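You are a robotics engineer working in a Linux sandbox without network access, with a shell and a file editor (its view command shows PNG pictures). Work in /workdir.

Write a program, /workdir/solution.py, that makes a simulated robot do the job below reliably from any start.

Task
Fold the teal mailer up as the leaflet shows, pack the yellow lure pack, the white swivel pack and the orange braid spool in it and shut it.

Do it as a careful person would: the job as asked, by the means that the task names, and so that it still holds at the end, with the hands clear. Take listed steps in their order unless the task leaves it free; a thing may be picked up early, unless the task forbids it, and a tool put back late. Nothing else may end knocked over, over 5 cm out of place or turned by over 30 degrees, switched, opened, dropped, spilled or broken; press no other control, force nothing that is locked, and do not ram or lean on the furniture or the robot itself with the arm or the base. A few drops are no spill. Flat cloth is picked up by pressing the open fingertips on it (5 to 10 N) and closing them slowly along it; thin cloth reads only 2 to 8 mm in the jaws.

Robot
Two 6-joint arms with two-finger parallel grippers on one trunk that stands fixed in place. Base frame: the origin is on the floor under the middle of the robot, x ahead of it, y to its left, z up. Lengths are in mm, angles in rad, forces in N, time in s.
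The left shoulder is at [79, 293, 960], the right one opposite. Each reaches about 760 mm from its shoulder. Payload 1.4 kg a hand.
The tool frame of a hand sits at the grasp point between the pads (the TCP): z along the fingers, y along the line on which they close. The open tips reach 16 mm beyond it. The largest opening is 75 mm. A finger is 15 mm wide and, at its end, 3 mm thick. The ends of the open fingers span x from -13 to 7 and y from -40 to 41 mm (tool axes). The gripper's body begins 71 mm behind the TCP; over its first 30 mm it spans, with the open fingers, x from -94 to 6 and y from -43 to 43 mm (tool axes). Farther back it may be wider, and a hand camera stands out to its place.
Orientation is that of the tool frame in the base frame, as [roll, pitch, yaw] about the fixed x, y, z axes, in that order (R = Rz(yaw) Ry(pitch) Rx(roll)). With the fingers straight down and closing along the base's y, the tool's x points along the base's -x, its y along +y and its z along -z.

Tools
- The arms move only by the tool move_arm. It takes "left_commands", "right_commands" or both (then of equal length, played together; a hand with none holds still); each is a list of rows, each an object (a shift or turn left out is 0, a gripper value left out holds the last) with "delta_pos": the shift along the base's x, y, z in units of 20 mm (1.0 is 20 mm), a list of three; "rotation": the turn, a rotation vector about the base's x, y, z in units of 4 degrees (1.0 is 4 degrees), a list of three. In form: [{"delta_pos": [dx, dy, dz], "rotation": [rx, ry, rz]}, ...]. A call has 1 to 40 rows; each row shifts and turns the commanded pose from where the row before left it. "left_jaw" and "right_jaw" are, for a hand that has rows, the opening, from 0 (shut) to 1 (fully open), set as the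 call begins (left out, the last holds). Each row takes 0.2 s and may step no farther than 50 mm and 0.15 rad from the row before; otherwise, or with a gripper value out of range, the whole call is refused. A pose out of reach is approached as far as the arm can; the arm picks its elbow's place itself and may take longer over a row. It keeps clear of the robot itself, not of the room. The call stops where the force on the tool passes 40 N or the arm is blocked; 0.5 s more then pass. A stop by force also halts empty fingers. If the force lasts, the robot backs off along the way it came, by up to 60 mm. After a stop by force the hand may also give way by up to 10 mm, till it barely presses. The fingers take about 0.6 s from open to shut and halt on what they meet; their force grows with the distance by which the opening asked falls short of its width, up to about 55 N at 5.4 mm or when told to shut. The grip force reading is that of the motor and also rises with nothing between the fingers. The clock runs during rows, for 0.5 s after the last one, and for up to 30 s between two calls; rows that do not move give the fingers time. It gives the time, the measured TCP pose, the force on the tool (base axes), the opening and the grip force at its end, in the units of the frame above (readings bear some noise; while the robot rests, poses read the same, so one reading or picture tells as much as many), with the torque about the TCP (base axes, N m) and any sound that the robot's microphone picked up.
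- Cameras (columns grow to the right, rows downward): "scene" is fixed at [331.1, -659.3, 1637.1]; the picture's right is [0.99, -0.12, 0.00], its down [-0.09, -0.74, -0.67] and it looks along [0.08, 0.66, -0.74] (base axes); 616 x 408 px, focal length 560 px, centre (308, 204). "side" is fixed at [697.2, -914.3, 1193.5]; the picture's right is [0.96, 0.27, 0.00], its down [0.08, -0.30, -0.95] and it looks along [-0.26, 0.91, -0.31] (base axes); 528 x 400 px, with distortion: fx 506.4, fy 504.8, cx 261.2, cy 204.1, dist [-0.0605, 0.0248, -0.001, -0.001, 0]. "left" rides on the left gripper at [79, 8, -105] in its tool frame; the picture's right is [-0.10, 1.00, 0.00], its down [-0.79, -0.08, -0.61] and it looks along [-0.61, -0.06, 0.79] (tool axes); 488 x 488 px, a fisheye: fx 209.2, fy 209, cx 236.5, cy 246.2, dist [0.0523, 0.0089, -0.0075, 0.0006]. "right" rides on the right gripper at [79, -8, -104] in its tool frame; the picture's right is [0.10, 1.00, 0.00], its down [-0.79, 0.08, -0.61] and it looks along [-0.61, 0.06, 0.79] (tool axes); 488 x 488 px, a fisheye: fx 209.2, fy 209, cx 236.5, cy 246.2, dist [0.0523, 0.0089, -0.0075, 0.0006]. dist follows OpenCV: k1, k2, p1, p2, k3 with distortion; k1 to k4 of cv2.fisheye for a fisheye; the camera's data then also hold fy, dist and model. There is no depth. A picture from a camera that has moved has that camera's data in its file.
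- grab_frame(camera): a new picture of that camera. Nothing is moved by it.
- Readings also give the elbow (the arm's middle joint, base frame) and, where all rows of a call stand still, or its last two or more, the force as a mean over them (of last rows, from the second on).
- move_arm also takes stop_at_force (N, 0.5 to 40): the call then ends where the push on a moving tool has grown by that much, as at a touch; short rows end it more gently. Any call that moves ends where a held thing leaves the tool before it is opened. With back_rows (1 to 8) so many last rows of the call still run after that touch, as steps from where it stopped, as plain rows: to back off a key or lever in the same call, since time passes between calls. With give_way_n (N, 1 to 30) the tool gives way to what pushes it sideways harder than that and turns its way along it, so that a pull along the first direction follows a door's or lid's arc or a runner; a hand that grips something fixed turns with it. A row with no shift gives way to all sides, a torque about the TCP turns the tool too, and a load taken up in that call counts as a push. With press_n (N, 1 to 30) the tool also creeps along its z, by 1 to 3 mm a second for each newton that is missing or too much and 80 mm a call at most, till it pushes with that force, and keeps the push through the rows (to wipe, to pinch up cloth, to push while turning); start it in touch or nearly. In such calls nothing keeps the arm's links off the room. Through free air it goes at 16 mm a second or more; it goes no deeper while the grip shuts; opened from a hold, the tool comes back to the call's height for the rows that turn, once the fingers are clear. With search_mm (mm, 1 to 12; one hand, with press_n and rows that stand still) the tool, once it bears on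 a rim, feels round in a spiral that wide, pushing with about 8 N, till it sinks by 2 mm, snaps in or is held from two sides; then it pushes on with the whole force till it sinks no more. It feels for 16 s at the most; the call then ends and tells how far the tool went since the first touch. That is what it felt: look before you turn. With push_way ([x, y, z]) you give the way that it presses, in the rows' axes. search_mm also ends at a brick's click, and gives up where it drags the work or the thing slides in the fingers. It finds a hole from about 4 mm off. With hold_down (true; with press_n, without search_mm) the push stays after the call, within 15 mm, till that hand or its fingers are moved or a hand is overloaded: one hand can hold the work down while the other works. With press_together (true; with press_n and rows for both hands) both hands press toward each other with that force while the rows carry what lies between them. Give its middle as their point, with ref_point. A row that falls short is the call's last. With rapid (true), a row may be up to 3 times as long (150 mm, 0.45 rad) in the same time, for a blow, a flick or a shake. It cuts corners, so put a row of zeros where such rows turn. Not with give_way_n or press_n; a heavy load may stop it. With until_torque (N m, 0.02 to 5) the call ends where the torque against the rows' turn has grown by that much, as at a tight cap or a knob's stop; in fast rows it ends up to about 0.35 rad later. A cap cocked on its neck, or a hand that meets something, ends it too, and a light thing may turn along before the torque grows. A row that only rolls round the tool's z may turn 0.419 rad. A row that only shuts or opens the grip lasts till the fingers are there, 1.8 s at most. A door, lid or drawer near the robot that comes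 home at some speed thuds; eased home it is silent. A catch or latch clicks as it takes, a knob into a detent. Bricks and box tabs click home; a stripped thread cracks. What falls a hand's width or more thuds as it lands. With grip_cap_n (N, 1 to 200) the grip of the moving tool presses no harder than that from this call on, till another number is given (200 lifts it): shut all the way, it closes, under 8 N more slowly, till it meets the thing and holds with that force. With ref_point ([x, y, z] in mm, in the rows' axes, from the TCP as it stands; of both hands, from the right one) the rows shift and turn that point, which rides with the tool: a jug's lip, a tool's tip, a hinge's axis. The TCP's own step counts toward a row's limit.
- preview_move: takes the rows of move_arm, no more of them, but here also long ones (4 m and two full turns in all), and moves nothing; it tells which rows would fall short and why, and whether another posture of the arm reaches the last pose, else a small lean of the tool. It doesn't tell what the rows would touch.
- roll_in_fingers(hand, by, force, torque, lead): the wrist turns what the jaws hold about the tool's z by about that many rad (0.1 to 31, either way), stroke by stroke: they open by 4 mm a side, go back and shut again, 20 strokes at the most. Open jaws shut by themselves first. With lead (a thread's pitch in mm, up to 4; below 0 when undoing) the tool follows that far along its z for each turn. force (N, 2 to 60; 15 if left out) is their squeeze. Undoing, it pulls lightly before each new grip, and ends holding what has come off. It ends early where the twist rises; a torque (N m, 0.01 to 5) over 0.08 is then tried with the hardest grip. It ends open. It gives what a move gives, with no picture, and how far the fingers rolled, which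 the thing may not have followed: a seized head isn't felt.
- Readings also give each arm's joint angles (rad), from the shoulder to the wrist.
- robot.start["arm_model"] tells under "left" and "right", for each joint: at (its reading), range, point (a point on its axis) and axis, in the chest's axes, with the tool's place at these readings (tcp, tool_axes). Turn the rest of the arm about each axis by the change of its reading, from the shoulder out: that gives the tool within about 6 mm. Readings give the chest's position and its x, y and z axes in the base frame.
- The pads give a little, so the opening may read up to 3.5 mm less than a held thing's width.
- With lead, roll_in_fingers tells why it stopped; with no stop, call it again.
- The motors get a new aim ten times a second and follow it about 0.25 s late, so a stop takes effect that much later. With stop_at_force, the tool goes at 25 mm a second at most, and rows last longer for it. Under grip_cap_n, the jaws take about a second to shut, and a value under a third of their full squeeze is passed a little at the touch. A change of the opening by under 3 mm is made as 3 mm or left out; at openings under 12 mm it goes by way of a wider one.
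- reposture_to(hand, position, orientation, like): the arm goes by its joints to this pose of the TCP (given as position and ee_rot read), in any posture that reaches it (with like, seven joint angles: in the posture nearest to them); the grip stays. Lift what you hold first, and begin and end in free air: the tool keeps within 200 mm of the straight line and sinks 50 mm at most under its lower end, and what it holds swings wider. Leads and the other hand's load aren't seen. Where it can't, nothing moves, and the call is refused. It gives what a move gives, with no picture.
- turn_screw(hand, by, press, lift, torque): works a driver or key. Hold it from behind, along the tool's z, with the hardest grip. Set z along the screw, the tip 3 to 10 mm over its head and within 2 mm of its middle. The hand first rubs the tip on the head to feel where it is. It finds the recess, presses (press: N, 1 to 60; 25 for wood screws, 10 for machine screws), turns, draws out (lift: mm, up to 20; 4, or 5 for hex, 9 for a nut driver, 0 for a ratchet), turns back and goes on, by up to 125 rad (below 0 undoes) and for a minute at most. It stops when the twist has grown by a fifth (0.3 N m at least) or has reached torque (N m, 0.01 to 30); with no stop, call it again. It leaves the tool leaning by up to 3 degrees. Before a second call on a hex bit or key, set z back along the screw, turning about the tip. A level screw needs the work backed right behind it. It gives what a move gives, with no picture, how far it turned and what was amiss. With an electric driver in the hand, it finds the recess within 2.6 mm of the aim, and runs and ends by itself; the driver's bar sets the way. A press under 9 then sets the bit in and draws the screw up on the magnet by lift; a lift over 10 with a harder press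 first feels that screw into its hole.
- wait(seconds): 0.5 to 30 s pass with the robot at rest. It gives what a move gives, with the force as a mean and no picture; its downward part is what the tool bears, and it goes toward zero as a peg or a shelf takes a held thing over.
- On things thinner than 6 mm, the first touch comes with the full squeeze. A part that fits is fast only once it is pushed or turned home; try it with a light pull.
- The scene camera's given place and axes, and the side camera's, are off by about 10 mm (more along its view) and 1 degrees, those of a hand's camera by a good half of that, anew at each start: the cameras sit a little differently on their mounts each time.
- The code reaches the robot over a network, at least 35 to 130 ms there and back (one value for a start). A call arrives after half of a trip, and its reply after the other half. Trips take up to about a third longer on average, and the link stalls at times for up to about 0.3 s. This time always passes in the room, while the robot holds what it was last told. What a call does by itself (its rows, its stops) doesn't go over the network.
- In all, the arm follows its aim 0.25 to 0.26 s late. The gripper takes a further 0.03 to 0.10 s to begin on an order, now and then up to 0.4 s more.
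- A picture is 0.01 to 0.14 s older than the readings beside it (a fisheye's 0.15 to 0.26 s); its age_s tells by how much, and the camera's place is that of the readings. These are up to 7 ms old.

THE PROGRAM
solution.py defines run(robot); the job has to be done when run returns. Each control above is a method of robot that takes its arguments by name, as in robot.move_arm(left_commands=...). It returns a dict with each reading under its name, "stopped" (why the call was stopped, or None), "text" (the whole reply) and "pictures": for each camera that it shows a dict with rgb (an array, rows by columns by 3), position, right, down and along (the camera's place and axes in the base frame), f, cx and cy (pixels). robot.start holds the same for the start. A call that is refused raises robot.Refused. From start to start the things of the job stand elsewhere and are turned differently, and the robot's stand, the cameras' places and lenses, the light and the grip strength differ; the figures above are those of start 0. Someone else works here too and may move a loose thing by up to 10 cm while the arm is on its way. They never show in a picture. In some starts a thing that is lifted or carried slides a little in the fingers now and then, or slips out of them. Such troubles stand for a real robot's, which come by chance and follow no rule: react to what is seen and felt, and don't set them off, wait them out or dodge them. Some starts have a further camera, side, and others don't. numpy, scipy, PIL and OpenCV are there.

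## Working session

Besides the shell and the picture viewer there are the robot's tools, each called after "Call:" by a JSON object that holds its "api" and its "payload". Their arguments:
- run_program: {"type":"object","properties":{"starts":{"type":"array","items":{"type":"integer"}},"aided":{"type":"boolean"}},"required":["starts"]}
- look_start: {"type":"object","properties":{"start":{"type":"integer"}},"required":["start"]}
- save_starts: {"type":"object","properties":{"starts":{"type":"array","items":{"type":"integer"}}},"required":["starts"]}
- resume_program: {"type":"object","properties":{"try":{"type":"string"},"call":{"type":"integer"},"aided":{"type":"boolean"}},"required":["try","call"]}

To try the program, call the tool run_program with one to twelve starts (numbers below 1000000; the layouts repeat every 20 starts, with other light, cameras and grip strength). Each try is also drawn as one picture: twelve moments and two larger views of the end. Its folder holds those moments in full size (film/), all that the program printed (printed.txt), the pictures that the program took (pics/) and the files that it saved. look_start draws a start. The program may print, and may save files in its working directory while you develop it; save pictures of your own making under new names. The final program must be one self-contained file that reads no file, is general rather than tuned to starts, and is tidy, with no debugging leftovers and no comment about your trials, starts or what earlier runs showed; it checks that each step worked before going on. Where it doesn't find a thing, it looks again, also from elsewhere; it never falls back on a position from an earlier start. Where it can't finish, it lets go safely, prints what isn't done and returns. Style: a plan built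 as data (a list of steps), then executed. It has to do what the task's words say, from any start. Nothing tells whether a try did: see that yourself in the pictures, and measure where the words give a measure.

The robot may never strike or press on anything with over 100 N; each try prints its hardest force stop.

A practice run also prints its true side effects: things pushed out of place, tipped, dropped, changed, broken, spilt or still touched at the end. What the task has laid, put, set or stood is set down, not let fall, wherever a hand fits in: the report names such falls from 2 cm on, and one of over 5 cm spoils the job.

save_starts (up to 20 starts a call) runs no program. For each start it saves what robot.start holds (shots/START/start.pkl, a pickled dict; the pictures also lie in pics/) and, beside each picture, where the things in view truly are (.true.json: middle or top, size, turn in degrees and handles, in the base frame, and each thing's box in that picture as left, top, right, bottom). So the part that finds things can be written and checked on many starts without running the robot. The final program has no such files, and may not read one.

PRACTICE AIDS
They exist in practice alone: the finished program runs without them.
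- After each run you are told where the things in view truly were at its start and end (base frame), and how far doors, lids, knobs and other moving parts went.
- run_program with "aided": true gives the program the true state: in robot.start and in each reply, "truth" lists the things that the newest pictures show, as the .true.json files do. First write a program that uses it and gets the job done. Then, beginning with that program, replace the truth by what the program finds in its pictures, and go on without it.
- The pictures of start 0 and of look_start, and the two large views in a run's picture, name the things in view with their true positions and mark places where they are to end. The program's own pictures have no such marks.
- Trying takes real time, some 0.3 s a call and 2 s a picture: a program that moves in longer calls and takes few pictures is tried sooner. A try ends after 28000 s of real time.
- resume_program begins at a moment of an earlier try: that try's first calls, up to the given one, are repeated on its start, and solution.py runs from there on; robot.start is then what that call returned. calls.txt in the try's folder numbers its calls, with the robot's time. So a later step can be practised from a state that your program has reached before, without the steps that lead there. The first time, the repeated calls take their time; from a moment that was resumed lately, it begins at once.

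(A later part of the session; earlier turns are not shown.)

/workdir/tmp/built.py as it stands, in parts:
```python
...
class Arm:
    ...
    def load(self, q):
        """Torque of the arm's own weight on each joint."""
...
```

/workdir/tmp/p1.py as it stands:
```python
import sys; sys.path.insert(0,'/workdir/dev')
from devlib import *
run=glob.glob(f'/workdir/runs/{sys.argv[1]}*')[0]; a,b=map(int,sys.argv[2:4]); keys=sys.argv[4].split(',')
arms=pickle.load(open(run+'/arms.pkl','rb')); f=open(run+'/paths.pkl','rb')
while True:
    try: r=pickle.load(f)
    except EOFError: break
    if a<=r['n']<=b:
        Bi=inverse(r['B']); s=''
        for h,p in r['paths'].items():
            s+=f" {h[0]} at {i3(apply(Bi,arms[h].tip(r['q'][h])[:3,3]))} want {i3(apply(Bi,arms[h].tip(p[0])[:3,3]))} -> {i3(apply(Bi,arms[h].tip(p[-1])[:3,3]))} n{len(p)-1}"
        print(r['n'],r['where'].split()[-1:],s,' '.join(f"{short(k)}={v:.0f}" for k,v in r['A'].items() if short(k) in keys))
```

Call:
{"api": "run_program", "payload": {"starts": [0,1,2,4], "aided": true}}

```text
start 0: the program ran to its end; ended at 1476 s after 931 calls; force stops 0; side effects: none; picture: runs/066_start0/film.png
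truly, at the start (base frame, mm): teal mailer middle [350.0, 191.0, 741.0], turned -94.0 degrees; yellow lure pack middle [512.0, -195.0, 762.0], turned -100.0 degrees; teal mailer inside top [353.0, 191.0, 743.0], turned -94.0 degrees; white swivel pack middle [372.0, -181.0, 761.0], turned -100.0 degrees; orange braid spool middle [448.0, -164.0, 761.0], turned -100.0 degrees; teal mailer back wall middle [432.0, 185.0, 741.0], turned to -0.0 degrees (shut 90.0, open 0.0); teal mailer front wall middle [267.0, 197.0, 741.0], turned to 0.0 degrees (shut 90.0, open 0.0); teal mailer right outer wall middle [341.0, 69.0, 741.0], turned to -0.0 degrees (shut 90.0, open 0.0); teal mailer right back ear middle [423.0, 72.0, 741.0], turned to 0.0 degrees (shut 90.0, open 0.0); teal mailer left outer wall middle [358.0, 313.0, 741.0], turned to -0.0 degrees (shut 90.0, open 0.0); teal mailer right front ear middle [260.0, 84.0, 741.0], turned to -0.0 degrees (shut 90.0, open 0.0); teal mailer right wall top middle [338.0, 37.0, 741.0], turned to 0.0 degrees (shut 90.0, open 0.0); teal mailer left back ear middle [439.0, 299.0, 741.0], turned to 0.0 degrees (shut 90.0, open 0.0); teal mailer left front ear middle [276.0, 311.0, 741.0], turned to -0.0 degrees (shut 90.0, open 0.0); teal mailer lid middle [514.0, 179.0, 741.0], turned to -0.0 degrees (shut 90.0, open 0.0); teal mailer left wall top middle [361.0, 346.0, 741.0], turned to 0.0 degrees (shut 90.0, open 0.0)
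truly, at the end (base frame, mm): teal mailer middle [420.0, 101.0, 741.0], turned -75.0 degrees; yellow lure pack middle [453.0, 101.0, 753.0], turned -75.0 degrees; teal mailer inside top [423.0, 102.0, 743.0], turned -75.0 degrees; white swivel pack middle [414.0, 62.0, 752.0], turned -76.0 degrees; orange braid spool middle [395.0, 128.0, 752.0], turned -86.0 degrees; teal mailer left lid wing middle [436.0, 194.0, 855.0], turned to 78.9 degrees (shut 90.0, open 0.0); order board middle [445.0, -183.0, 746.0], turned -100.0 degrees; teal mailer left wall top middle [396.0, 188.0, 800.0], turned to 89.2 degrees (shut 90.0, open 0.0); teal mailer left outer wall middle [395.0, 191.0, 771.0], turned to 89.5 degrees (shut 90.0, open 0.0); teal mailer left front ear middle [366.0, 180.0, 769.0], turned to 89.5 degrees (shut 90.0, open 0.0); teal mailer left inner wall middle [397.0, 184.0, 771.0], turned to 90.1 degrees (shut 90.0, open 0.0); teal mailer left back ear middle [426.0, 196.0, 769.0], turned to 89.5 degrees (shut 90.0, open 0.0); teal mailer tuck flap middle [463.0, 113.0, 918.0], turned to 62.0 degrees (shut 90.0, open 0.0); teal mailer lid middle [478.0, 117.0, 852.0], turned to -5.7 degrees (shut 90.0, open 0.0); teal mailer front wall middle [367.0, 87.0, 770.0], turned to 89.2 degrees (shut 90.0, open 0.0); teal mailer back wall middle [472.0, 115.0, 771.0], turned to 89.4 degrees (shut 90.0, open 0.0)
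truly, parts that move: teal mailer back wall turns from 90 (shut) to 0 (open) degrees: -0 at the start, -0 to 159.3 on the way, 89.4 at the end; teal mailer front wall turns from 90 (shut) to 0 (open) degrees: 0 at the start, 0 to 138.8 on the way, 89.2 at the end; teal mailer right outer wall turns from 90 (shut) to 0 (open) degrees: -0 at the start, -0.5 to 90.4 on the way, 89.5 at the end; teal mailer right back ear turns from 90 (shut) to 0 (open) degrees: 0 at the start, -73.1 to 128.5 on the way, 89.5 at the end; teal mailer left outer wall turns from 90 (shut) to 0 (open) degrees: -0 at the start, -0.2 to 90.4 on the way, 89.5 at the end; teal mailer right front ear turns from 90 (shut) to 0 (open) degrees: -0 at the start, -8.2 to 139.8 on the way, 89.5 at the end; teal mailer right wall top turns from 90 (shut) to 0 (open) degrees: 0 at the start, 0 to 90.9 on the way, 88.7 at the end; teal mailer left back ear turns from 90 (shut) to 0 (open) degrees: 0 at the start, -73.1 to 130.6 on the way, 89.5 at the end
[338.3 192.7 741.4] -3.65 {'left': (16, 0.94, 2.31), 'right': (16, 1.25, 2.59)}
0:111   | 1:180   | 2:205  f11 | 3:227  t12 | 4:293  b95 l-11 lbe-42 rbe-42 | 5:343  f83 b90 | 6:389  f88 lfe85 | 7:408  b86 lbe77 | 8:443  rfe83 | 9:460  rbe76 | STOP 499 roll_side:351 stopped in row 2 (right hand): the held thing left the tool; the commanded pose is now the
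SOUND 506 click, click
10:528  rfe90 rbe89 ro90 rr90 ri89 | STOP 575 roll_side:351 stopped in row 2 (left hand): the held thing left the tool; the commanded pose is now the 
STOP 582 roll_side:352 stopped in row 2 (left hand): the held thing left the tool; the commanded pose is now the 
STOP 585 roll_side:351 stopped in row 1 (left hand): the held thing left the tool; the commanded pose is now the 
SOUND 590 click, click
11:608  lfe90 lbe90 lo90 lr90 li89 | 12:674   | 681 look_for whi pick_up:44 MISSED
687 look_for whi pick_up:44 MISSED
693 look_for whi pick_up:44 MISSED
699 look_for whi pick_up:44 MISSED
13:742   | 14:789   | 15:789   | 16:818  t63 | 17:845  b90 rw93 | Not yet done: fold the left wing in.
Trouble trying to fold the left wing in: the left hand cannot reach [428. 286. 882.].
Trouble trying to fold the left wing in: the left hand cannot reach [433. 286. 876.].
18:918 FAILED fold the left wing in l-6 lw79 | 905 s

start 1: the program ran to its end; ended at 1636 s after 1008 calls; force stops 1, the hardest at 40 N; side effects: none; picture: runs/066_start1/film.png
truly, at the start (base frame, mm): teal mailer middle [378.0, 196.0, 741.0], turned -65.0 degrees; yellow lure pack middle [463.0, -159.0, 762.0], turned -68.0 degrees; teal mailer inside top [382.0, 198.0, 743.0], turned -65.0 degrees; white swivel pack middle [337.0, -221.0, 761.0], turned -68.0 degrees; orange braid spool middle [392.0, -166.0, 761.0], turned -68.0 degrees; order board middle [400.0, -185.0, 746.0], turned -68.0 degrees; teal mailer front wall middle [303.0, 161.0, 741.0], turned to 0.0 degrees (shut 90.0, open 0.0); teal mailer right front ear middle [353.0, 58.0, 741.0], turned to -0.0 degrees (shut 90.0, open 0.0); teal mailer right outer wall middle [430.0, 85.0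, 741.0], turned to -0.0 degrees (shut 90.0, open 0.0); teal mailer right wall top middle [444.0, 56.0, 741.0], turned to 0.0 degrees (shut 90.0, open 0.0); teal mailer left front ear middle [256.0, 264.0, 741.0], turned to -0.0 degrees (shut 90.0, open 0.0); teal mailer right inner wall middle [458.0, 27.0, 741.0], turned to 0.0 degrees (shut 90.0, open 0.0); teal mailer back wall middle [454.0, 231.0, 741.0], turned to -0.0 degrees (shut 90.0, open 0.0); teal mailer right back ear middle [500.0, 128.0, 741.0], turned to 0.0 degrees (shut 90.0, open 0.0); teal mailer left outer wall middle [326.0, 307.0, 741.0], turned to -0.0 degrees (shut 90.0, open 0.0); teal mailer left wall top middle [313.0, 336.0, 741.0], turned to 0.0 degrees (shut 90.0, open 0.0)
truly, at the end (base frame, mm): teal mailer middle [432.0, 92.0, 741.0], turned -173.0 degrees; yellow lure pack middle [424.0, 57.0, 753.0], turned -174.0 degrees; teal mailer inside top [432.0, 88.0, 743.0], turned -173.0 degrees; white swivel pack middle [393.0, 107.0, 752.0], turned -174.0 degrees; orange braid spool middle [462.0, 111.0, 752.0], turned -153.0 degrees; order board middle [400.0, -185.0, 746.0], turned -68.0 degrees; teal mailer front wall middle [425.0, 146.0, 770.0], turned to 89.1 degrees (shut 90.0, open 0.0); teal mailer tuck flap middle [426.0, 143.0, 770.0], turned to 88.9 degrees (shut 90.0, open 0.0); teal mailer right front ear middle [339.0, 112.0, 770.0], turned to 89.5 degrees (shut 90.0, open 0.0); teal mailer right wall top middle [342.0, 82.0, 799.0], turned to 91.6 degrees (shut 90.0, open 0.0); teal mailer right lid wing middle [353.0, 83.0, 777.0], turned to 96.9 degrees (shut 90.0, open 0.0); teal mailer right outer wall middle [339.0, 81.0, 771.0], turned to 89.5 degrees (shut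 90.0, open 0.0); teal mailer right inner wall middle [346.0, 82.0, 771.0], turned to 87.7 degrees (shut 90.0, open 0.0); teal mailer lid middle [432.0, 92.0, 798.0], turned to 90.7 degrees (shut 90.0, open 0.0); teal mailer right back ear middle [345.0, 52.0, 769.0], turned to 89.5 degrees (shut 90.0, open 0.0); teal mailer left front ear middle [518.0, 133.0, 770.0], turned to 89.5 degrees (shut 90.0, open 0.0)
truly, parts that move: teal mailer front wall turns from 90 (shut) to 0 (open) degrees: 0 at the start, 0 to 137.6 on the way, 89.1 at the end; teal mailer right front ear turns from 90 (shut) to 0 (open) degrees: -0 at the start, -5.8 to 137 on the way, 89.5 at the end; teal mailer right outer wall turns from 90 (shut) to 0 (open) degrees: -0 at the start, -0.7 to 90.4 on the way, 89.5 at the end; teal mailer right wall top turns from 90 (shut) to 0 (open) degrees: 0 at the start, -0.1 to 93.6 on the way, 91.6 at the end; teal mailer left front ear turns from 90 (shut) to 0 (open) degrees: -0 at the start, -5.8 to 142.7 on the way, 89.5 at the end; teal mailer right inner wall turns from 90 (shut) to 0 (open) degrees: 0 at the start, 0 to 110.5 on the way, 87.7 at the end; teal mailer back wall turns from 90 (shut) to 0 (open) degrees: -0 at the start, -0.1 to 159.1 on the way, 91.3 at the end; teal mailer right back ear turns from 90 (shut) to 0 (open) degrees: 0 at the start, -72.3 to 130.9 on the way, 89.5 at the end
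[379.2 191.4 741.4] 23.85 {'left': (16, 1.02, 1.64), 'right': (9, 2.11, 6.49)}
0:111   | 1:179   | 2:204  f16 | Not yet done: bend the tuck's edge up.
STOP 236 start_tuck:102 start_flap:84 stopped in row 1 (left hand): the force on the tool passed its limit at 40 N (the readings
Trouble trying to bend the tuck's edge up: the arm was stopped: stopped in row 1 (left hand): the force on the tool passed its limit at 40 N (the readings are from after the stop); the commanded pose is now the measured one.
3:268  t14 | 4:328  b95 l-11 lbe-41 rbe-41 | 5:378  f82 b90 | 6:423  f89 lfe85 | 7:440  b86 lbe76 | 8:473  rfe81 | 9:491  b80 rbe77 | SOUND 551 click, click
10:557  b88 rfe90 rbe89 ro90 rr93 ri86 | STOP 606 roll_side:352 stopped in row 2 (left hand): the held thing left the tool; the commanded pose is now the 
STOP 609 roll_side:351 stopped in row 2 (left hand): the held thing left the tool; the commanded pose is now the 
SOUND 614 click, click
11:635  lfe90 lbe90 lo90 lr85 li94 | 12:703   | 13:750   | 14:797   | 15:797   | 16:826  t60 | Not yet done: fold the right wing in.
17:875  rw97 | 18:921  l-1 lw89 | 19:954  l37 | 20:1004  l91 t89 | 1020 s

start 2: the program ran to its end; ended at 1505 s after 978 calls; force stops 0; side effects: none; picture: runs/066_start2/film.png
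truly, at the start (base frame, mm): teal mailer middle [328.0, 175.0, 741.0], turned -83.0 degrees; yellow lure pack middle [484.0, -202.0, 762.0], turned -102.0 degrees; teal mailer inside top [332.0, 176.0, 743.0], turned -83.0 degrees; white swivel pack middle [345.0, -183.0, 761.0], turned -102.0 degrees; orange braid spool middle [422.0, -168.0, 761.0], turned -102.0 degrees; teal mailer right front ear middle [262.0, 52.0, 741.0], turned to -0.0 degrees (shut 90.0, open 0.0); order board middle [418.0, -188.0, 746.0], turned -102.0 degrees; teal mailer front wall middle [246.0, 165.0, 741.0], turned to -0.0 degrees (shut 90.0, open 0.0); teal mailer right outer wall middle [344.0, 54.0, 741.0], turned to -0.0 degrees (shut 90.0, open 0.0); teal mailer right inner wall middle [352.0, -10.0, 741.0], turned to 0.0 degrees (shut 90.0, open 0.0); teal mailer right wall top middle [348.0, 22.0, 741.0], turned to 0.0 degrees (shut 90.0, open 0.0); teal mailer right back ear middle [424.0, 73.0, 741.0], turned to 0.0 degrees (shut 90.0, open 0.0); teal mailer back wall middle [411.0, 186.0, 741.0], turned to -0.0 degrees (shut 90.0, open 0.0); teal mailer left front ear middle [233.0, 278.0, 741.0], turned to -0.0 degrees (shut 90.0, open 0.0); teal mailer left outer wall middle [313.0, 297.0, 741.0], turned to -0.0 degrees (shut 90.0, open 0.0); teal mailer right lid wing middle [505.0, 94.0, 741.0], turned to 0.0 degrees (shut 90.0, open 0.0)
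truly, at the end (base frame, mm): teal mailer middle [421.0, 89.0, 741.0], turned -177.0 degrees; yellow lure pack middle [414.0, 55.0, 753.0], turned -177.0 degrees; teal mailer inside top [422.0, 85.0, 743.0], turned -177.0 degrees; white swivel pack middle [385.0, 104.0, 752.0], turned -177.0 degrees; orange braid spool middle [451.0, 107.0, 752.0], turned 169.0 degrees; order board middle [418.0, -188.0, 746.0], turned -102.0 degrees; teal mailer front wall middle [418.0, 144.0, 770.0], turned to 89.1 degrees (shut 90.0, open 0.0); teal mailer right front ear middle [330.0, 115.0, 769.0], turned to 89.5 degrees (shut 90.0, open 0.0); teal mailer tuck flap middle [418.0, 141.0, 769.0], turned to 88.3 degrees (shut 90.0, open 0.0); teal mailer right wall top middle [331.0, 84.0, 800.0], turned to 88.9 degrees (shut 90.0, open 0.0); teal mailer right lid wing middle [343.0, 84.0, 776.0], turned to 100.5 degrees (shut 90.0, open 0.0); teal mailer right outer wall middle [328.0, 84.0, 771.0], turned to 89.5 degrees (shut 90.0, open 0.0); teal mailer right inner wall middle [335.0, 85.0, 771.0], turned to 90.4 degrees (shut 90.0, open 0.0); teal mailer lid middle [421.0, 89.0, 797.0], turned to 91.2 degrees (shut 90.0, open 0.0); teal mailer right back ear middle [333.0, 55.0, 769.0], turned to 89.5 degrees (shut 90.0, open 0.0); teal mailer back wall middle [424.0, 36.0, 771.0], turned to 91.3 degrees (shut 90.0, open 0.0)
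truly, parts that move: teal mailer right front ear turns from 90 (shut) to 0 (open) degrees: -0 at the start, -10.2 to 140.1 on the way, 89.5 at the end; teal mailer front wall turns from 90 (shut) to 0 (open) degrees: -0 at the start, -0 to 139.7 on the way, 89.1 at the end; teal mailer right outer wall turns from 90 (shut) to 0 (open) degrees: -0 at the start, -1.1 to 90.4 on the way, 89.5 at the end; teal mailer right inner wall turns from 90 (shut) to 0 (open) degrees: 0 at the start, 0 to 109.1 on the way, 90.4 at the end; teal mailer right wall top turns from 90 (shut) to 0 (open) degrees: 0 at the start, -0.1 to 98.5 on the way, 88.9 at the end; teal mailer right back ear turns from 90 (shut) to 0 (open) degrees: 0 at the start, -76.2 to 133.8 on the way, 89.5 at the end; teal mailer back wall turns from 90 (shut) to 0 (open) degrees: -0 at the start, -0 to 160.3 on the way, 91.3 at the end; teal mailer left front ear turns from 90 (shut) to 0 (open) degrees: -0 at the start, -10.2 to 141.4 on the way, 89.5 at the end
[333.2 170.2 741.4] 6.27 {'left': (16, 0.83, 1.48), 'right': (16, 0.94, 3.22)}
0:111   | 1:170   | 2:195  f16 | 3:220  t13 | 4:284  b96 l-12 lbe-44 rbe-44 | 5:337  f83 b91 | 6:379  f89 lfe84 | 7:397  b85 lbe77 | 8:433  rfe83 | 9:450  b79 rbe79 | SOUND 490 click, click
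10:512  b88 rfe90 rbe89 ro90 rr90 ri90 | STOP 566 roll_side:352 stopped in row 2 (left hand): the held thing left the tool; the commanded pose is now the 
STOP 569 roll_side:351 stopped in row 1 (left hand): the held thing left the tool; the commanded pose is now the 
SOUND 574 click, click
11:596  lfe90 lbe90 lo90 lr94 li86 | 12:662   | 13:709   | 14:756   | 15:756   | 16:789  t61 | Not yet done: fold the right wing in.
17:839  rw101 | 18:886  l-4 lw94 | 19:919  l37 | 20:974  l91 t88 | 952 s

start 4: the program ran to its end; ended at 1565 s after 977 calls; force stops 0; side effects: none; picture: runs/066_start4/film.png
truly, at the start (base frame, mm): teal mailer middle [342.0, 175.0, 741.0], turned -94.0 degrees; yellow lure pack middle [467.0, -178.0, 762.0], turned -77.0 degrees; teal mailer inside top [346.0, 175.0, 743.0], turned -94.0 degrees; white swivel pack middle [333.0, -219.0, 761.0], turned -77.0 degrees; orange braid spool middle [396.0, -174.0, 761.0], turned -77.0 degrees; teal mailer right outer wall middle [334.0, 53.0, 741.0], turned to -0.0 degrees (shut 90.0, open 0.0); teal mailer right front ear middle [253.0, 67.0, 741.0], turned to -0.0 degrees (shut 90.0, open 0.0); teal mailer right wall top middle [332.0, 20.0, 741.0], turned to 0.0 degrees (shut 90.0, open 0.0); teal mailer front wall middle [259.0, 180.0, 741.0], turned to 0.0 degrees (shut 90.0, open 0.0); teal mailer right back ear middle [416.0, 56.0, 741.0], turned to 0.0 degrees (shut 90.0, open 0.0); teal mailer right inner wall middle [330.0, -11.0, 741.0], turned to 0.0 degrees (shut 90.0, open 0.0); teal mailer back wall middle [425.0, 170.0, 741.0], turned to -0.0 degrees (shut 90.0, open 0.0); order board middle [401.0, -193.0, 746.0], turned -77.0 degrees; teal mailer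 right lid wing middle [500.0, 62.0, 741.0], turned to 0.0 degrees (shut 90.0, open 0.0); teal mailer left front ear middle [267.0, 293.0, 741.0], turned to -0.0 degrees (shut 90.0, open 0.0); teal mailer left outer wall middle [349.0, 297.0, 741.0], turned to -0.0 degrees (shut 90.0, open 0.0)
truly, at the end (base frame, mm): teal mailer middle [427.0, 83.0, 741.0], turned -177.0 degrees; yellow lure pack middle [419.0, 49.0, 753.0], turned -177.0 degrees; teal mailer inside top [427.0, 79.0, 743.0], turned -177.0 degrees; white swivel pack middle [390.0, 99.0, 752.0], turned -176.0 degrees; orange braid spool middle [456.0, 100.0, 752.0], turned -167.0 degrees; order board middle [401.0, -193.0, 746.0], turned -77.0 degrees; teal mailer front wall middle [425.0, 138.0, 770.0], turned to 89.1 degrees (shut 90.0, open 0.0); teal mailer right front ear middle [336.0, 110.0, 769.0], turned to 89.5 degrees (shut 90.0, open 0.0); teal mailer tuck flap middle [425.0, 135.0, 769.0], turned to 88.3 degrees (shut 90.0, open 0.0); teal mailer right wall top middle [337.0, 79.0, 800.0], turned to 82.3 degrees (shut 90.0, open 0.0); teal mailer right lid wing middle [348.0, 79.0, 776.0], turned to 98.6 degrees (shut 90.0, open 0.0); teal mailer right outer wall middle [334.0, 79.0, 771.0], turned to 89.6 degrees (shut 90.0, open 0.0); teal mailer right inner wall middle [341.0, 79.0, 772.0], turned to 96.9 degrees (shut 90.0, open 0.0); teal mailer lid middle [427.0, 83.0, 797.0], turned to 91.2 degrees (shut 90.0, open 0.0); teal mailer right back ear middle [338.0, 50.0, 769.0], turned to 89.5 degrees (shut 90.0, open 0.0); teal mailer back wall middle [430.0, 30.0, 771.0], turned to 91.3 degrees (shut 90.0, open 0.0)
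truly, parts that move: teal mailer right outer wall turns from 90 (shut) to 0 (open) degrees: -0 at the start, -0.5 to 90.4 on the way, 89.6 at the end; teal mailer right front ear turns from 90 (shut) to 0 (open) degrees: -0 at the start, -11.3 to 136.5 on the way, 89.5 at the end; teal mailer right wall top turns from 90 (shut) to 0 (open) degrees: 0 at the start, 0 to 95 on the way, 82.3 at the end; teal mailer front wall turns from 90 (shut) to 0 (open) degrees: 0 at the start, 0 to 140.3 on the way, 89.1 at the end; teal mailer right back ear turns from 90 (shut) to 0 (open) degrees: 0 at the start, -72.7 to 131 on the way, 89.5 at the end; teal mailer right inner wall turns from 90 (shut) to 0 (open) degrees: 0 at the start, 0 to 102.1 on the way, 96.9 at the end; teal mailer back wall turns from 90 (shut) to 0 (open) degrees: -0 at the start, -0.1 to 159.2 on the way, 91.3 at the end; teal mailer right lid wing turns from 90 (shut) to 0 (open) degrees: 0 at the start, 0 to 168.2 on the way, 98.6 at the end
[339.3 172.8 741.4] -3.92 {'left': (15, 0.83, 1.72), 'right': (16, 1.08, 3.31)}
0:108   | 1:177   | 2:201  f10 | 3:226  t13 | 4:293  b96 l-10 lbe-41 rbe-41 | 5:343  f84 b90 | 6:383  f89 lfe84 | 7:401  b85 lbe76 | 8:437  rfe81 | 9:455  b80 rbe78 | SOUND 498 click, click
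10:521  b88 rfe90 rbe90 ro90 rr82 ri97 | STOP 574 roll_side:351 stopped in row 2 (left hand): the held thing left the tool; the commanded pose is now the 
STOP 580 roll_side:354 stopped in row 3 (left hand): the held thing left the tool; the commanded pose is now the 
SOUND 599 click, click
11:605  lfe90 lbe90 lo90 lr86 li93 | 12:675   | 13:718   | 14:765   | 15:765   | 16:795  t61 | Not yet done: fold the right wing in.
17:846  rw99 | 18:894  l-1 lw93 | 19:926  l31 | 20:973  l91 t88 | 992 s
```

```bash
cd /workdir/runs; cut -c1-150 066_start0/log.txt | awk '/fold the right wing/{f=1} f' ; for s in 1 2 4; do echo $s; cut -c1-150 066_start$s/log.txt | awk '/fold the right wing/{f=1} /lower the lid/{f=0} f' | grep -E " (held|see|75|86|90) "; done
```

```text
== fold the right wing in
. 818 holds -55 54 31 2.5 box 419,109 2 
. 821 see r fold_wing:53   e -13,6,-1 0,0,1  box 419,109 2 
. 823 12 r 40,-104,100 m -7,1,-8 w0 f 4,0,-2 box 418,109 2 z3 t2 f=91 rw=16
. 824 28 r 33,-103,99 m -6,-1,-9 w0 f 2,-1,-2 box 418,109 2 z3 t2 rw=30
. 825 45 r 26,-98,99 m -7,-1,-11 w0 f 3,-2,-1 box 418,109 2 z3 t2 rw=48
. 828 60 r 22,-95,101 m -4,-2,-10 w0 f 4,-2,-2 box 418,109 2 z3 t2 rw=55
. 830 75 r 23,-91,106 m 4,-7,-7 w0 f -1,-4,0 box 418,109 2 z3 t2 
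. 831 86 r 30,-80,107 m 3,-2,-4 w22 f -2,-3,1 box 419,109 3 z1 t1 rw=94
. 832 90 r 42,-76,106 m 1,0,-2 w50 f -3,-2,1 box 419,110 3 f=89 rw=98
. 833 105 r 42,-72,105 m 0,-3,-3 w47 f -3,-4,2 box 419,110 3 rw=111
. 834 122 r 43,-62,105 m 2,-3,-4 w38 f -2,-4,1 box 419,110 3 rw=128
. 835 136 r 40,-54,104 m -1,-2,-4 w29 f -3,-2,2 box 419,110 3 rw=138
. 836 149 r 44,-48,104 m 1,-2,-4 w22 f -4,-3,2 box 419,110 3 rw=152
. 837 157 r 46,-46,103 m 0,-1,-4 w19 f -3,-3,1 box 419,110 3 rw=158
. 838 held r 46,-45,103 m 0,-1,-5 w19 f -3,-2,1 box 419,110 3 
. 845 see r fold_wing:73   e -9,3,-1 0,0,0 rw~91/93 box 419,110 3 rw=93
== fold the left wing in
. 854 see r take_hold:177   e -9,6,-1 0,0,1  box 419,82 14 rr=89
. 862 holds -54 -56 34 2.5 box 418,82 14 
. 866 see l hold_for:242   e -8,3,-1 0,-1,1  box 418,82 14 z1 t1 
. 866 holds -55 -53 34 2.5 box 418,82 14 z1 t1 
. 869 see l fold_wing:53   e -12,-1,-1 0,-1,0  box 418,82 14 z1 t1 
. 871 12 l 38,108,102 m -8,-2,-6 w0 f 3,1,-2 box 417,82 15 z3 t3 f=91 lw=18
. 872 28 l 31,106,102 m -7,-1,-7 w0 f 4,2,-2 box 417,82 15 z3 t3 lw=36
. 873 45 l 27,102,103 m -5,0,-7 w0 f 2,2,-3 box 417,82 15 z3 t3 lw=50
. 876 60 l 23,99,105 m -2,1,-5 w0 f 4,2,-3 box 417,82 15 z3 t3 lw=58
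. 878 75 l 25,96,110 m 9,6,-2 w0 f 0,4,0 box 418,82 14 z3 t3 
. 879 86 l 32,89,109 m 10,3,-2 w22 f 0,3,0 box 421,81 13 z3 t3 lw=95
. 880 90 l 45,84,108 m 8,1,0 w50 f -2,2,1 box 420,81 13 z2 t2 l=-4 lw=104
. 881 105 l 42,77,107 m 4,2,-1 w50 f 1,3,-1 box 420,81 13 z2 t2 l=-2 lw=120
. 882 122 l 39,66,109 m 3,0,1 w38 f 1,2,-1 box 421,81 13 z1 t1 f=89 l=-6 lw=133
. 883 136 l 37,58,108 m 0,0,0 w29 f -1,3,2 box 421,81 13 l=-7 lr=89 lw=141
. 884 149 l 41,54,108 m 1,1,0 w22 f -2,2,1 box 421,81 13 lw=153
. 885 157 l 43,51,107 m 1,0,-1 w18 f -3,1,3 box 421,81 13 lw=159
. 886 held l 44,50,107 m 2,-1,-1 w18 f -2,2,0 box 421,81 13 
. 893 see l fold_wing:73   e -9,0,2 0,-1,1 lw~79/79 box 420,105 17 z4 t3 l=-5 lw=79
. 893 holds -56 -52 31 2.5 box 420,105 17 z4 t3 
. 903 see l    e -8,3,-1 0,0,0  box 418,101 16 
. 907 see r take_hold:177   e -8,6,-2 0,0,-1  box 418,101 16 
. 914 holds -53 -54 32 2.3 box 419,101 15 
. 918 see l hold_for:242   e -8,4,-3 1,-1,1  box 419,101 15 
. 918 holds -55 -49 35 2.3 box 419,101 15 
. 928 see l    e -9,3,-2 0,-1,1  box 420,101 15 
1
. 829 see r fold_wing:53   e -3,-2,-2 0,0,-1  box 405,111 4 
. 836 75 r 29,-99,104 m 3,-6,-6 w0 f 1,-3,0 box 403,110 3 z3 t3 rw=57
. 837 86 r 35,-88,105 m 2,-1,-4 w22 f -2,-3,1 box 404,111 4 z2 t2 rw=98
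. 838 90 r 45,-83,104 m -2,2,-3 w50 f -1,-2,1 box 404,111 4 z1 t1 rw=102
. 844 held r 51,-56,102 m 0,-1,-4 w18 f -2,-4,0 box 405,112 5 
. 851 see r fold_wing:73   e -1,-6,5 -1,-1,-2 rw~75/76 box 415,97 2 z4 t3 l=-10 rw=76
. 854 see r fold_wing:53   e -9,4,-1 0,0,4  box 414,98 2 z3 t3 
. 860 75 r 14,-83,109 m -7,3,-1 w0 f -1,-1,2 box 414,99 2 z3 t3 rw=103
. 861 86 r 21,-76,107 m -8,4,-3 w22 f -2,-1,1 box 415,100 3 z2 t2 rw=124
. 862 90 r 26,-74,105 m -13,6,-3 w50 f -3,0,1 box 417,102 4 f=87 l=-15 rw=147
. 868 held r 36,-49,101 m -7,0,-6 w14 f -3,-2,1 box 418,104 5 
. 875 see r fold_wing:73   e 0,-5,2 -1,-1,-2 rw~95/97 box 418,105 5 z1 t1 l=-11 rw=97
. 884 see r take_hold:177   e -1,-3,-1 0,-1,-2  box 397,88 16 f=89
. 896 see l hold_for:242   e 0,-5,-1 0,-1,-1  box 396,88 15 
. 899 see l fold_wing:53   e -3,-8,0 0,0,-2  box 396,87 15 
. 906 75 l 39,87,114 m 9,5,1 w0 f 1,4,0 box 396,87 15 z3 t2 lw=48
. 907 86 l 46,87,111 m 14,7,0 w22 f -1,3,1 box 400,84 12 z3 t2 lw=57
. 908 90 l 59,85,108 m 14,6,-1 w50 f 0,2,1 box 401,83 12 z2 t1 
. 914 held l 49,61,107 m 5,3,-1 w18 f -2,1,1 box 406,76 9 lw=150
. 921 see l fold_wing:73   e -1,-7,-3 0,-1,-1 lw~90/89 box 404,77 11 lw=89
2
. 792 see r fold_wing:53   e 1,-4,-2 -1,0,-1  box 403,115 4 
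. 800 75 r 34,-100,105 m 5,-6,-7 w0 f 0,-4,0 box 403,114 3 z3 t3 rw=59
. 801 86 r 39,-88,107 m 2,-1,-3 w22 f -2,-2,1 box 403,114 4 z2 t1 rw=99
. 802 90 r 52,-84,107 m 0,2,-1 w50 f -3,-1,0 box 403,114 4 z1 t1 f=89 l=-12 rw=104
. 808 held r 59,-54,102 m 1,-1,-5 w18 f -2,-3,1 box 403,114 4 
. 815 see r fold_wing:73   e 4,-5,0 0,-1,-2 rw~76/78 box 404,114 4 rw=78
. 818 see r fold_wing:53   e 1,-3,-1 -1,-1,0  box 404,114 4 
. 824 75 r 26,-89,115 m -4,4,0 w0 f -2,-1,1 box 404,114 4 rw=96
. 825 86 r 37,-82,113 m -4,4,1 w22 f -3,-1,2 box 404,114 4 rw=117
. 826 90 r 44,-78,111 m -11,6,2 w50 f -4,-2,2 box 404,114 4 l=-20 rw=157
. 832 held r 55,-54,103 m -5,-1,-5 w15 f -4,-3,2 box 405,115 5 
. 839 see r fold_wing:73   e 4,-6,0 0,-1,-2 rw~99/101 box 406,115 5 l=-12 rw=101
. 848 see r take_hold:177   e 3,-6,-1 0,0,-1  box 402,90 15 
. 859 see l hold_for:242   e 3,-9,-1 0,-1,-1  box 404,90 15 
. 862 see l fold_wing:53   e 0,-12,-1 0,-1,-1  box 404,90 15 
. 871 75 l 41,84,112 m 7,5,-2 w0 f 1,4,0 box 403,90 15 z3 t3 lw=53
. 872 86 l 48,83,109 m 13,6,-2 w22 f 0,3,1 box 408,88 12 z3 t2 lw=71
. 873 90 l 60,78,106 m 11,4,-2 w50 f -1,2,1 box 408,88 12 z2 t2 lw=88
. 879 held l 54,44,104 m -1,1,-3 w18 f -2,2,0 box 408,87 12 
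. 886 see l fold_wing:73   e 4,-10,-2 0,-1,0 lw~91/94 box 408,87 12 lw=94
4
. 798 see r fold_wing:53   e -6,3,-1 -1,0,0 rr~91/82 ri~88/97 box 404,109 4 
. 807 75 r 25,-94,107 m 2,-6,-5 w0 f 0,-4,1 box 403,109 3 z3 t2 rw=67
. 808 86 r 34,-84,108 m 1,-3,-2 w22 f -1,-2,1 box 403,109 3 z1 t1 rw=99
. 809 90 r 45,-76,108 m -3,1,-1 w50 f -2,-2,2 box 403,109 3 f=89 rw=106
. 815 held r 50,-49,105 m -1,-2,-3 w18 f -2,-2,0 box 404,110 4 
. 822 see r fold_wing:73   e -1,-1,-1 0,-1,-1 rr~91/82 ri~88/97 rw~73/75 box 404,110 4 rw=75
. 825 see r fold_wing:53   e -8,4,0 -1,0,1 rr~91/82 ri~88/97 box 404,110 4 
. 831 75 r 16,-84,114 m -7,3,0 w0 f -3,-2,1 box 404,110 4 rw=97
. 832 86 r 28,-77,112 m -5,3,0 w22 f -2,-1,1 box 404,110 4 rw=119
. 833 90 r 36,-73,111 m -11,4,1 w50 f -5,-1,2 box 404,110 4 l=-17 rw=159
. 839 held r 44,-46,105 m -8,0,-4 w15 f -4,-3,2 box 405,111 5 
. 846 see r fold_wing:73   e -2,-1,-1 0,-1,-1 rr~91/82 ri~88/97 rw~95/99 box 406,111 5 l=-10 rw=99
. 855 see r take_hold:177   e -1,0,-1 0,-1,-1 rr~91/82 ri~88/97 box 407,83 14 
. 867 see l hold_for:242   e -1,-4,-1 0,-1,0 rr~91/82 ri~88/97 box 408,83 13 z1 t1 
. 870 see l fold_wing:53   e -7,-7,-1 0,-1,0 rr~91/82 ri~88/97 box 408,83 13 z1 t1 
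. 879 75 l 32,88,115 m 9,4,2 w0 f 0,4,1 box 407,83 13 z3 t3 lw=55
. 880 86 l 40,90,112 m 16,7,1 w22 f 0,4,2 box 413,80 10 z3 t3 lw=62
. 881 90 l 52,85,109 m 14,4,1 w50 f 0,2,1 box 413,80 10 z2 t2 lw=74
. 887 held l 47,52,108 m 3,1,0 w18 f -2,2,1 box 414,78 10 
. 894 see l fold_wing:73   e -2,-6,-2 0,-1,1 lw~90/93 rr~91/82 ri~88/97 box 414,78 10 lw=93
```

```bash
cd /workdir; sed -i "s/print(r\['n'\],r\['where'\].split()\[-1:\],s,/print(r['n'],r['where'].split()[-1:],s,i3(r['B'][:2,3]),/" tmp/p1.py; python tmp/p1.py 066_start0 884 893 l,lw;  python tmp/p1.py 066_start1 842 851 l,rw; python tmp/p1.py 066_start2 806 815 l,rw;  python tmp/p1.py 066_start0 836 845 l,rw
```

```text
884 ['fold_wing:63']  l at 41,53,108 want 39,53,107 -> 42,50,107 n1 421,81 l=-7 lw=153
886 ['fold_wing:71']  l at 43,49,106 want 42,50,107 -> 36,58,108 n2 421,81 l=-7 lw=159
887 ['fold_wing:71']  l at 37,55,106 want 36,58,108 -> 36,75,108 n3 421,81 l=-6 lw=144
888 ['fold_wing:71']  l at 31,71,107 want 36,75,108 -> 37,93,108 n3 421,81 l=-9 lw=112
889 ['fold_wing:72']  l at 32,81,108 want 40,90,108 -> 44,150,133 n5 419,83 l=-10 lw=101
890 ['fold_wing:73']  l at 43,127,133 want 44,126,133 -> -35,89,245 n6 420,106 l=-10 lw=79
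893 []  l at -34,89,246 want -35,89,245 -> -35,89,245 n1 420,105 l=-5 lw=79
842 ['fold_wing:63']  r at 49,-58,102 want 49,-55,106 -> 52,-53,106 n1 405,112 l=-9 rw=148
844 ['fold_wing:71']  r at 51,-55,102 want 51,-54,106 -> 46,-61,107 n2 405,112 l=-9 rw=157
845 ['fold_wing:71']  r at 43,-60,101 want 46,-61,107 -> 45,-78,107 n3 405,112 l=-8 rw=142
846 ['fold_wing:71']  r at 37,-76,101 want 45,-78,107 -> 45,-97,107 n3 405,112 l=-10 rw=108
847 ['fold_wing:72']  r at 36,-82,102 want 48,-95,107 -> 50,-155,132 n5 404,111 l=-9 rw=101
848 ['fold_wing:73']  r at 45,-141,127 want 49,-136,132 -> -28,-97,245 n6 414,95 l=-9 rw=76
851 ['fold_wing:52']  r at -34,-102,241 want -31,-99,245 -> 66,-178,144 n6 415,97 l=-10 rw=76
806 ['fold_wing:63']  r at 56,-58,103 want 55,-55,107 -> 57,-52,106 n1 403,114 l=-11 rw=150
808 ['fold_wing:71']  r at 58,-53,101 want 57,-52,106 -> 52,-60,107 n2 403,114 l=-11 rw=160
809 ['fold_wing:71']  r at 51,-59,100 want 52,-60,107 -> 52,-77,107 n3 403,114 l=-10 rw=143
810 ['fold_wing:71']  r at 45,-76,99 want 51,-77,107 -> 52,-95,107 n3 404,114 l=-12 rw=111
811 ['fold_wing:72']  r at 45,-94,99 want 52,-95,107 -> 55,-155,133 n5 404,114 l=-12 rw=86
812 ['fold_wing:73']  r at 55,-158,126 want 55,-155,133 -> -21,-114,245 n6 404,114 l=-12 rw=78
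815 ['fold_wing:52']  r at -24,-112,242 want -21,-114,245 -> 78,-178,135 n6 404,114 l=-12 rw=78
836 ['fold_wing:63']  r at 44,-47,104 want 43,-46,107 -> 45,-43,107 n1 419,110 l=-11 rw=152
838 ['fold_wing:71']  r at 45,-44,102 want 45,-43,107 -> 40,-51,108 n2 419,110 l=-12 rw=158
839 ['fold_wing:71']  r at 39,-50,100 want 40,-51,108 -> 41,-68,108 n3 419,110 l=-10 rw=142
840 ['fold_wing:71']  r at 40,-70,102 want 41,-68,108 -> 42,-86,108 n3 419,110 l=-11 rw=111
841 ['fold_wing:72']  r at 42,-90,101 want 42,-86,108 -> 47,-146,133 n5 419,110 l=-11 rw=93
842 ['fold_wing:73']  r at 49,-150,127 want 47,-146,133 -> -32,-106,245 n6 419,110 l=-11 rw=93
845 ['move_mailer:223']  r at -33,-106,244 want -32,-106,245 -> -152,-433,189 n12 419,110 l=-11 rw=93
```

```bash
cd /workdir; cat > tmp/m1.py <<'E'
import sys; sys.path.insert(0,'/workdir/dev')
from devlib import *
best={}
for run in [r for a in sys.argv[1:] for r in glob.glob(f'/workdir/runs/{a}*')]:
    arms=pickle.load(open(run+'/arms.pkl','rb')); f=open(run+'/paths.pkl','rb')
    while True:
        try: r=pickle.load(f)
        except EOFError: break
        for h,p in r['paths'].items():
            p=np.array(p[1:]); L=arms[h].limits.copy(); L[2,0]=.4; m=np.minimum(p-L[:,0],L[:,1]-p).min(0)
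            k=(r['where'],h[0]); 
            if m.min()<best.get(k,(.16,))[0]: best[k]=(m.min(),m.argmin(),run[-8:],r['n'])
for k,v in sorted(best.items(),key=lambda kv:kv[1][3]): print(k[0],k[1],f'{v[0]:.2f} j{v[1]}',v[2],v[3])
E
python tmp/m1.py 066
```

```text
 l 0.15 j3 6_start2 9
 r 0.10 j2 6_start0 78
raise_back_wall:112 l 0.05 j3 6_start4 226
raise_back_wall:119 scoop:52 l 0.10 j3 6_start4 235
roll_side:346 r 0.07 j2 6_start2 479
roll_side:351 r 0.07 j2 6_start2 480
roll_side:352 r 0.13 j2 6_start2 481
pack:179 r 0.10 j2 6_start0 785
fold_tuck:30 r 0.08 j3 6_start1 818
fold_tuck:33 r 0.08 j3 6_start1 820
fold_wing:52 l 0.10 j3 6_start0 866
fold_wing:57 l 0.15 j4 6_start1 899
fold_wing:63 l 0.16 j4 6_start1 907
fold_wing:71 l 0.15 j4 6_start1 916
fold_wing:72 l 0.15 j4 6_start1 917
tuck_in:175 let_up:47 l 0.08 j3 6_start1 998
tuck_in:177 l 0.10 j3 6_start1 1000
```

```bash
cd /workdir; cut -c1-150 runs/066_start1/log.txt | awk '/raise the back/{exit} 1' | grep -v "^== " | sed -n '1,12p;18,60p'; sed -n '230,240p' runs/066_start1/calls.txt | cut -c1-200; ls runs/066_start1/pics | head -50 | tr '\n' ' '
```

```text
. 110 look_for yel  e -8,-9,0 -1 inbox -76,-359,20 true -73,-358,20 tilt 0 (105, 36, 20) box 378,196 25 
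. 110 look_for whi  e -9,-7,0 -1 inbox -216,-363,20 true -213,-361,20 tilt 0 (56, 40, 18) box 378,196 25 
. 110 look_for ora  e -8,-9,4 23 inbox -144,-337,23 true -140,-334,20 tilt 0 (54, 54, 18) box 378,196 25 
. 114 see l lay_out_blank:50   e 1,-4,-3 0,0,-1  box 378,196 25 
. 124 see l lay_out_blank:50   e -1,-4,-2 0,0,-2  box 357,190 25 
. 137 see l lay_out_blank:50   e 0,-2,-2 0,0,-1  box 282,235 73 
. 147 see l lay_out_blank:50   e -3,-1,-3 0,0,-1  box 350,183 75 
. 157 see l lay_out_blank:50   e -3,-2,-3 0,0,-2  box 370,170 76 
. 169 see l lay_out_blank:50   e -2,0,-2 0,0,-1  box 319,163 102 
. 179 see l lay_out_blank:50   e -3,1,-3 1,0,-1  box 371,163 104 
. 182 see l start_flap:79   e -4,0,-1 0,0,-1  box 371,163 104 
. 193 0 l -81,26,2 m -5,-2,2 w67 f -5,0,22 box 371,161 105 f=2
. 199 28.0 l -73,26,16 m -1,-1,0 w64 f -5,0,23 box 371,161 105 f=35
. 204 see l start_flap:94   e -3,2,-3 0,0,-1 f~22/16 box 370,166 104 f=16
. 207 see l start_flap:79   e -2,2,-2 0,0,-1  box 370,166 104 
. 218 0 l 230,-6,2 m 0,-2,2 w70 f 4,-1,20 box 369,167 104 
. 219 3 l 229,-6,3 m 1,-2,1 w70 f 5,0,21 box 369,167 104 t=4
. 220 6 l 229,-5,5 m 1,-2,1 w70 f 4,0,21 box 369,167 104 t=9
. 221 10.0 l 227,-6,7 m 0,-2,1 w70 f 4,2,20 box 369,167 104 t=14
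. 222 13.666666666666666 l 217,-4,7 m -9,-1,-2 w48 f 1,2,24 box 370,168 104 t=0
. 223 17.333333333333332 l 206,-4,6 m -9,-2,-2 w27 f 1,2,23 box 370,169 104 
. 227 see l start_flap:94   e -4,2,-1 0,0,-1 t~1/0 box 371,168 104 
. 230 see l start_flap:79   e -3,2,-2 0,0,-1  box 371,168 104 
. 243 see l    e -4,-1,-1 0,0,-1 t~1/1 box 370,169 104 
. 246 see l start_flap:79   e -4,1,-1 0,0,-1  box 370,169 104 
. 257 0 l 229,-4,1 m 0,-1,1 w72 f 4,-1,22 box 370,170 104 
. 258 3 l 229,-5,3 m 1,-1,1 w72 f 5,1,23 box 370,170 104 t=6
. 259 6 l 228,-5,4 m 0,-1,1 w72 f 4,0,22 box 370,170 104 t=10
. 260 10.0 l 226,-5,7 m -1,-1,1 w71 f 4,2,22 box 370,170 104 t=15
. 261 13.666666666666666 l 226,-5,10 m -1,-1,1 w71 f 4,2,27 box 370,170 104 t=20
. 262 17.333333333333332 l 224,-6,12 m -2,-2,1 w70 f 4,3,27 box 370,170 104 t=26
. 263 21.0 l 223,-6,14 m -2,-2,1 w69 f 3,2,26 box 370,170 104 t=31
. 268 see l start_flap:94   e -3,1,0 0,0,-1 t~20/14 box 370,170 104 t=14
230 339.7 s grab_frame
231 341.7 s move_arm
232 342.6 s move_arm
233 343.4 s move_arm
234 344.3 s move_arm
235 345.3 s move_arm
236 346.2 s move_arm
237 347.2 s move_arm
238 348.0 s move_arm
239 350.1 s move_arm
240 350.9 s move_arm
000_left.json 000_left.png 000_right.json 000_right.png 000_scene.json 000_scene.png 000_side.json 000_side.png 004_left.json 004_left.png 007_left.json 007_left.png 011_left.json 011_left.png 014_left.json 014_left.png 018_left.json 018_left.png 022_left.json 022_left.png 025_left.json 025_left.png 029_left.json 029_left.png 032_left.json 032_left.png 036_left.json 036_left.png 039_left.json 039_left.png 043_left.json 043_left.png 046_left.json 046_left.png 050_left.json 050_left.png 053_left.json 053_left.png 057_left.json 057_left.png 060_left.json 060_left.png 064_left.json 064_left.png 068_right.json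 068_right.png 072_right.json 072_right.png 075_right.json 075_right.png 
```

```bash
cd /workdir; grep -n "" src/h_steps.py | sed -n '79,86p'; python tmp/p1.py 066_start1 207 224 t;  python tmp/p1.py 066_start1 227 258 t
```

```text
79:    job.glance("left")
80:    rig.slide("left", above(straddle(-2.3, OPENING), 8))
81:    rig.settle("left")
82:    press(rig, "left", straddle(-2.3, OPENING), force)
83:    job.expect({name: 15})
84:    rig.hold("left", rows=14, jaws={"left": 0}, grip_cap_n=grip)
85:    for tilt in (0, 3, 6, *np.linspace(10, most, 4)):
86:        rig.slide("left", straddle(tilt, arm.width))
207 ['start_flap:80']  l at 231,2,50 want 231,-2,49 -> 231,-3,7 n6 370,166 t=0
208 ['start_flap:81']  l at 230,1,8 want 231,-3,7 -> 231,-3,7 n1 370,166 t=0
209 ['start_flap:81']  l at 232,-2,4 want 231,-3,7 -> 231,-3,7 n1 370,166 t=0
210 ['start_flap:81']  l at 230,-3,5 want 231,-3,7 -> 231,-3,7 n1 370,166 t=0
211 ['start_flap:81']  l at 232,-3,6 want 231,-3,7 -> 231,-3,7 n1 370,166 t=0
212 ['start_flap:81']  l at 232,-2,6 want 231,-3,7 -> 231,-3,7 n1 370,166 t=0
213 ['press:39']  l at 231,-3,6 want 231,-3,7 -> 231,-3,4 n1 370,166 t=0
214 ['press:40']  l at 232,-6,5 want 231,-3,4 -> 231,-3,-1 n1 370,166 t=0
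215 ['press:42']  l at 231,-5,0 want 231,-3,-1 -> 231,-3,-1 n2 370,166 t=0
216 ['start_flap:84']  l at 233,-4,-1 want 231,-3,-1 -> 231,-3,-1 n14 370,166 t=0
217 ['start_flap:86']  l at 231,-5,-1 want 230,-4,-1 -> 229,-4,0 n1 369,167 t=0
218 ['start_flap:86']  l at 230,-6,0 want 229,-4,0 -> 228,-4,2 n1 369,167 t=1
219 ['start_flap:86']  l at 229,-5,2 want 228,-4,2 -> 228,-4,4 n1 369,167 t=4
220 ['start_flap:86']  l at 228,-5,4 want 228,-4,4 -> 227,-4,6 n2 369,167 t=9
221 ['start_flap:86']  l at 227,-5,6 want 227,-4,6 -> 227,-4,8 n2 369,167 t=14
222 ['start_flap:86']  l at 217,-4,5 want 226,-3,8 -> 215,-2,7 n2 370,168 t=0
223 ['start_flap:92']  l at 205,-4,4 want 214,-2,7 -> 214,-2,7 n2 370,169 t=0
224 ['let_up:47']  l at 225,-5,13 want 214,-2,7 -> 214,-2,77 n6 370,169 t=0
227 ['start_flap:78']  l at 218,0,79 want 215,-1,77 -> 230,-2,49 n2 371,168 t=0
230 ['start_flap:80']  l at 231,-1,50 want 230,-2,49 -> 231,-3,7 n6 371,168 t=0
231 ['start_flap:81']  l at 232,0,9 want 231,-3,7 -> 231,-3,7 n1 371,168 t=0
232 ['press:39']  l at 230,-3,7 want 231,-3,7 -> 231,-3,4 n1 371,168 t=0
233 ['press:40']  l at 230,-3,4 want 231,-3,4 -> 231,-3,-1 n1 371,168 t=0
234 ['press:42']  l at 230,-3,0 want 231,-3,-1 -> 231,-3,-1 n2 371,168 t=0
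235 ['start_flap:84']  l at 230,-3,-1 want 231,-3,-1 -> 231,-3,-1 n14 371,168 t=0
236 ['start_flap:84']  r at -464,202,188 want -465,198,189 -> -465,198,189 n2 370,169 t=1
237 []  l at 229,-4,0 want 229,-4,0 -> 229,-4,0 n1 370,169 t=1
238 []  l at 230,-4,0 want 229,-4,0 -> 273,15,189 n7 370,169 t=1
239 []  r at -464,202,189 want -465,198,189 -> -465,198,189 n1 370,169 t=1
240 []  l at 275,16,188 want 273,15,189 -> -10,104,189 n10 370,169 t=1
243 ['start_flap:78']  l at -11,105,187 want -10,104,189 -> 230,-4,50 n10 370,169 t=1
246 ['start_flap:80']  l at 233,-4,49 want 230,-4,50 -> 230,-4,7 n6 370,169 t=1
247 ['start_flap:81']  l at 231,-1,5 want 230,-4,7 -> 230,-4,7 n1 370,169 t=1
248 ['start_flap:81']  l at 231,-4,5 want 230,-4,7 -> 230,-4,7 n1 370,169 t=1
249 ['start_flap:81']  l at 230,-6,7 want 230,-4,7 -> 230,-4,7 n1 370,169 t=1
250 ['start_flap:81']  l at 229,-6,7 want 230,-4,7 -> 230,-4,7 n1 370,169 t=1
251 ['start_flap:81']  l at 231,-1,4 want 230,-4,7 -> 230,-4,7 n1 370,169 t=1
252 ['press:39']  l at 228,-1,5 want 230,-4,7 -> 230,-4,4 n1 370,169 t=1
253 ['press:40']  l at 228,-5,4 want 230,-4,4 -> 230,-4,-1 n1 370,169 t=1
254 ['press:42']  l at 228,-5,0 want 230,-4,-1 -> 230,-4,-1 n2 370,169 t=1
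255 ['start_flap:84']  l at 229,-5,-1 want 230,-4,-1 -> 230,-4,-1 n14 370,169 t=1
256 ['start_flap:86']  l at 228,-5,-1 want 229,-4,-1 -> 228,-4,0 n1 370,170 t=1
257 ['start_flap:86']  l at 228,-4,-1 want 228,-4,0 -> 227,-4,2 n1 370,170 t=2
258 ['start_flap:86']  l at 228,-5,2 want 227,-4,2 -> 227,-4,4 n1 370,170 t=6
```

```bash
cd /workdir; python - <<'E'
import cv2,glob,numpy as np
fs=sorted(glob.glob('runs/066_start1/pics/*_right.png'))[1:18]
ims=[cv2.resize(cv2.imread(f)[:400],None,fx=.6,fy=.6,interpolation=cv2.INTER_AREA) for f in fs]
for f,i in zip(fs,ims): cv2.putText(i,f.split('/')[-1][:3],(2,12),0,.45,(0,255,255),1)
while len(ims)%5: ims.append(0*ims[0])
cv2.imwrite('tmp/a.png',np.vstack([np.hstack(ims[i:i+5]) for i in range(0,len(ims),5)]))
E
```

```text
(no output)
```

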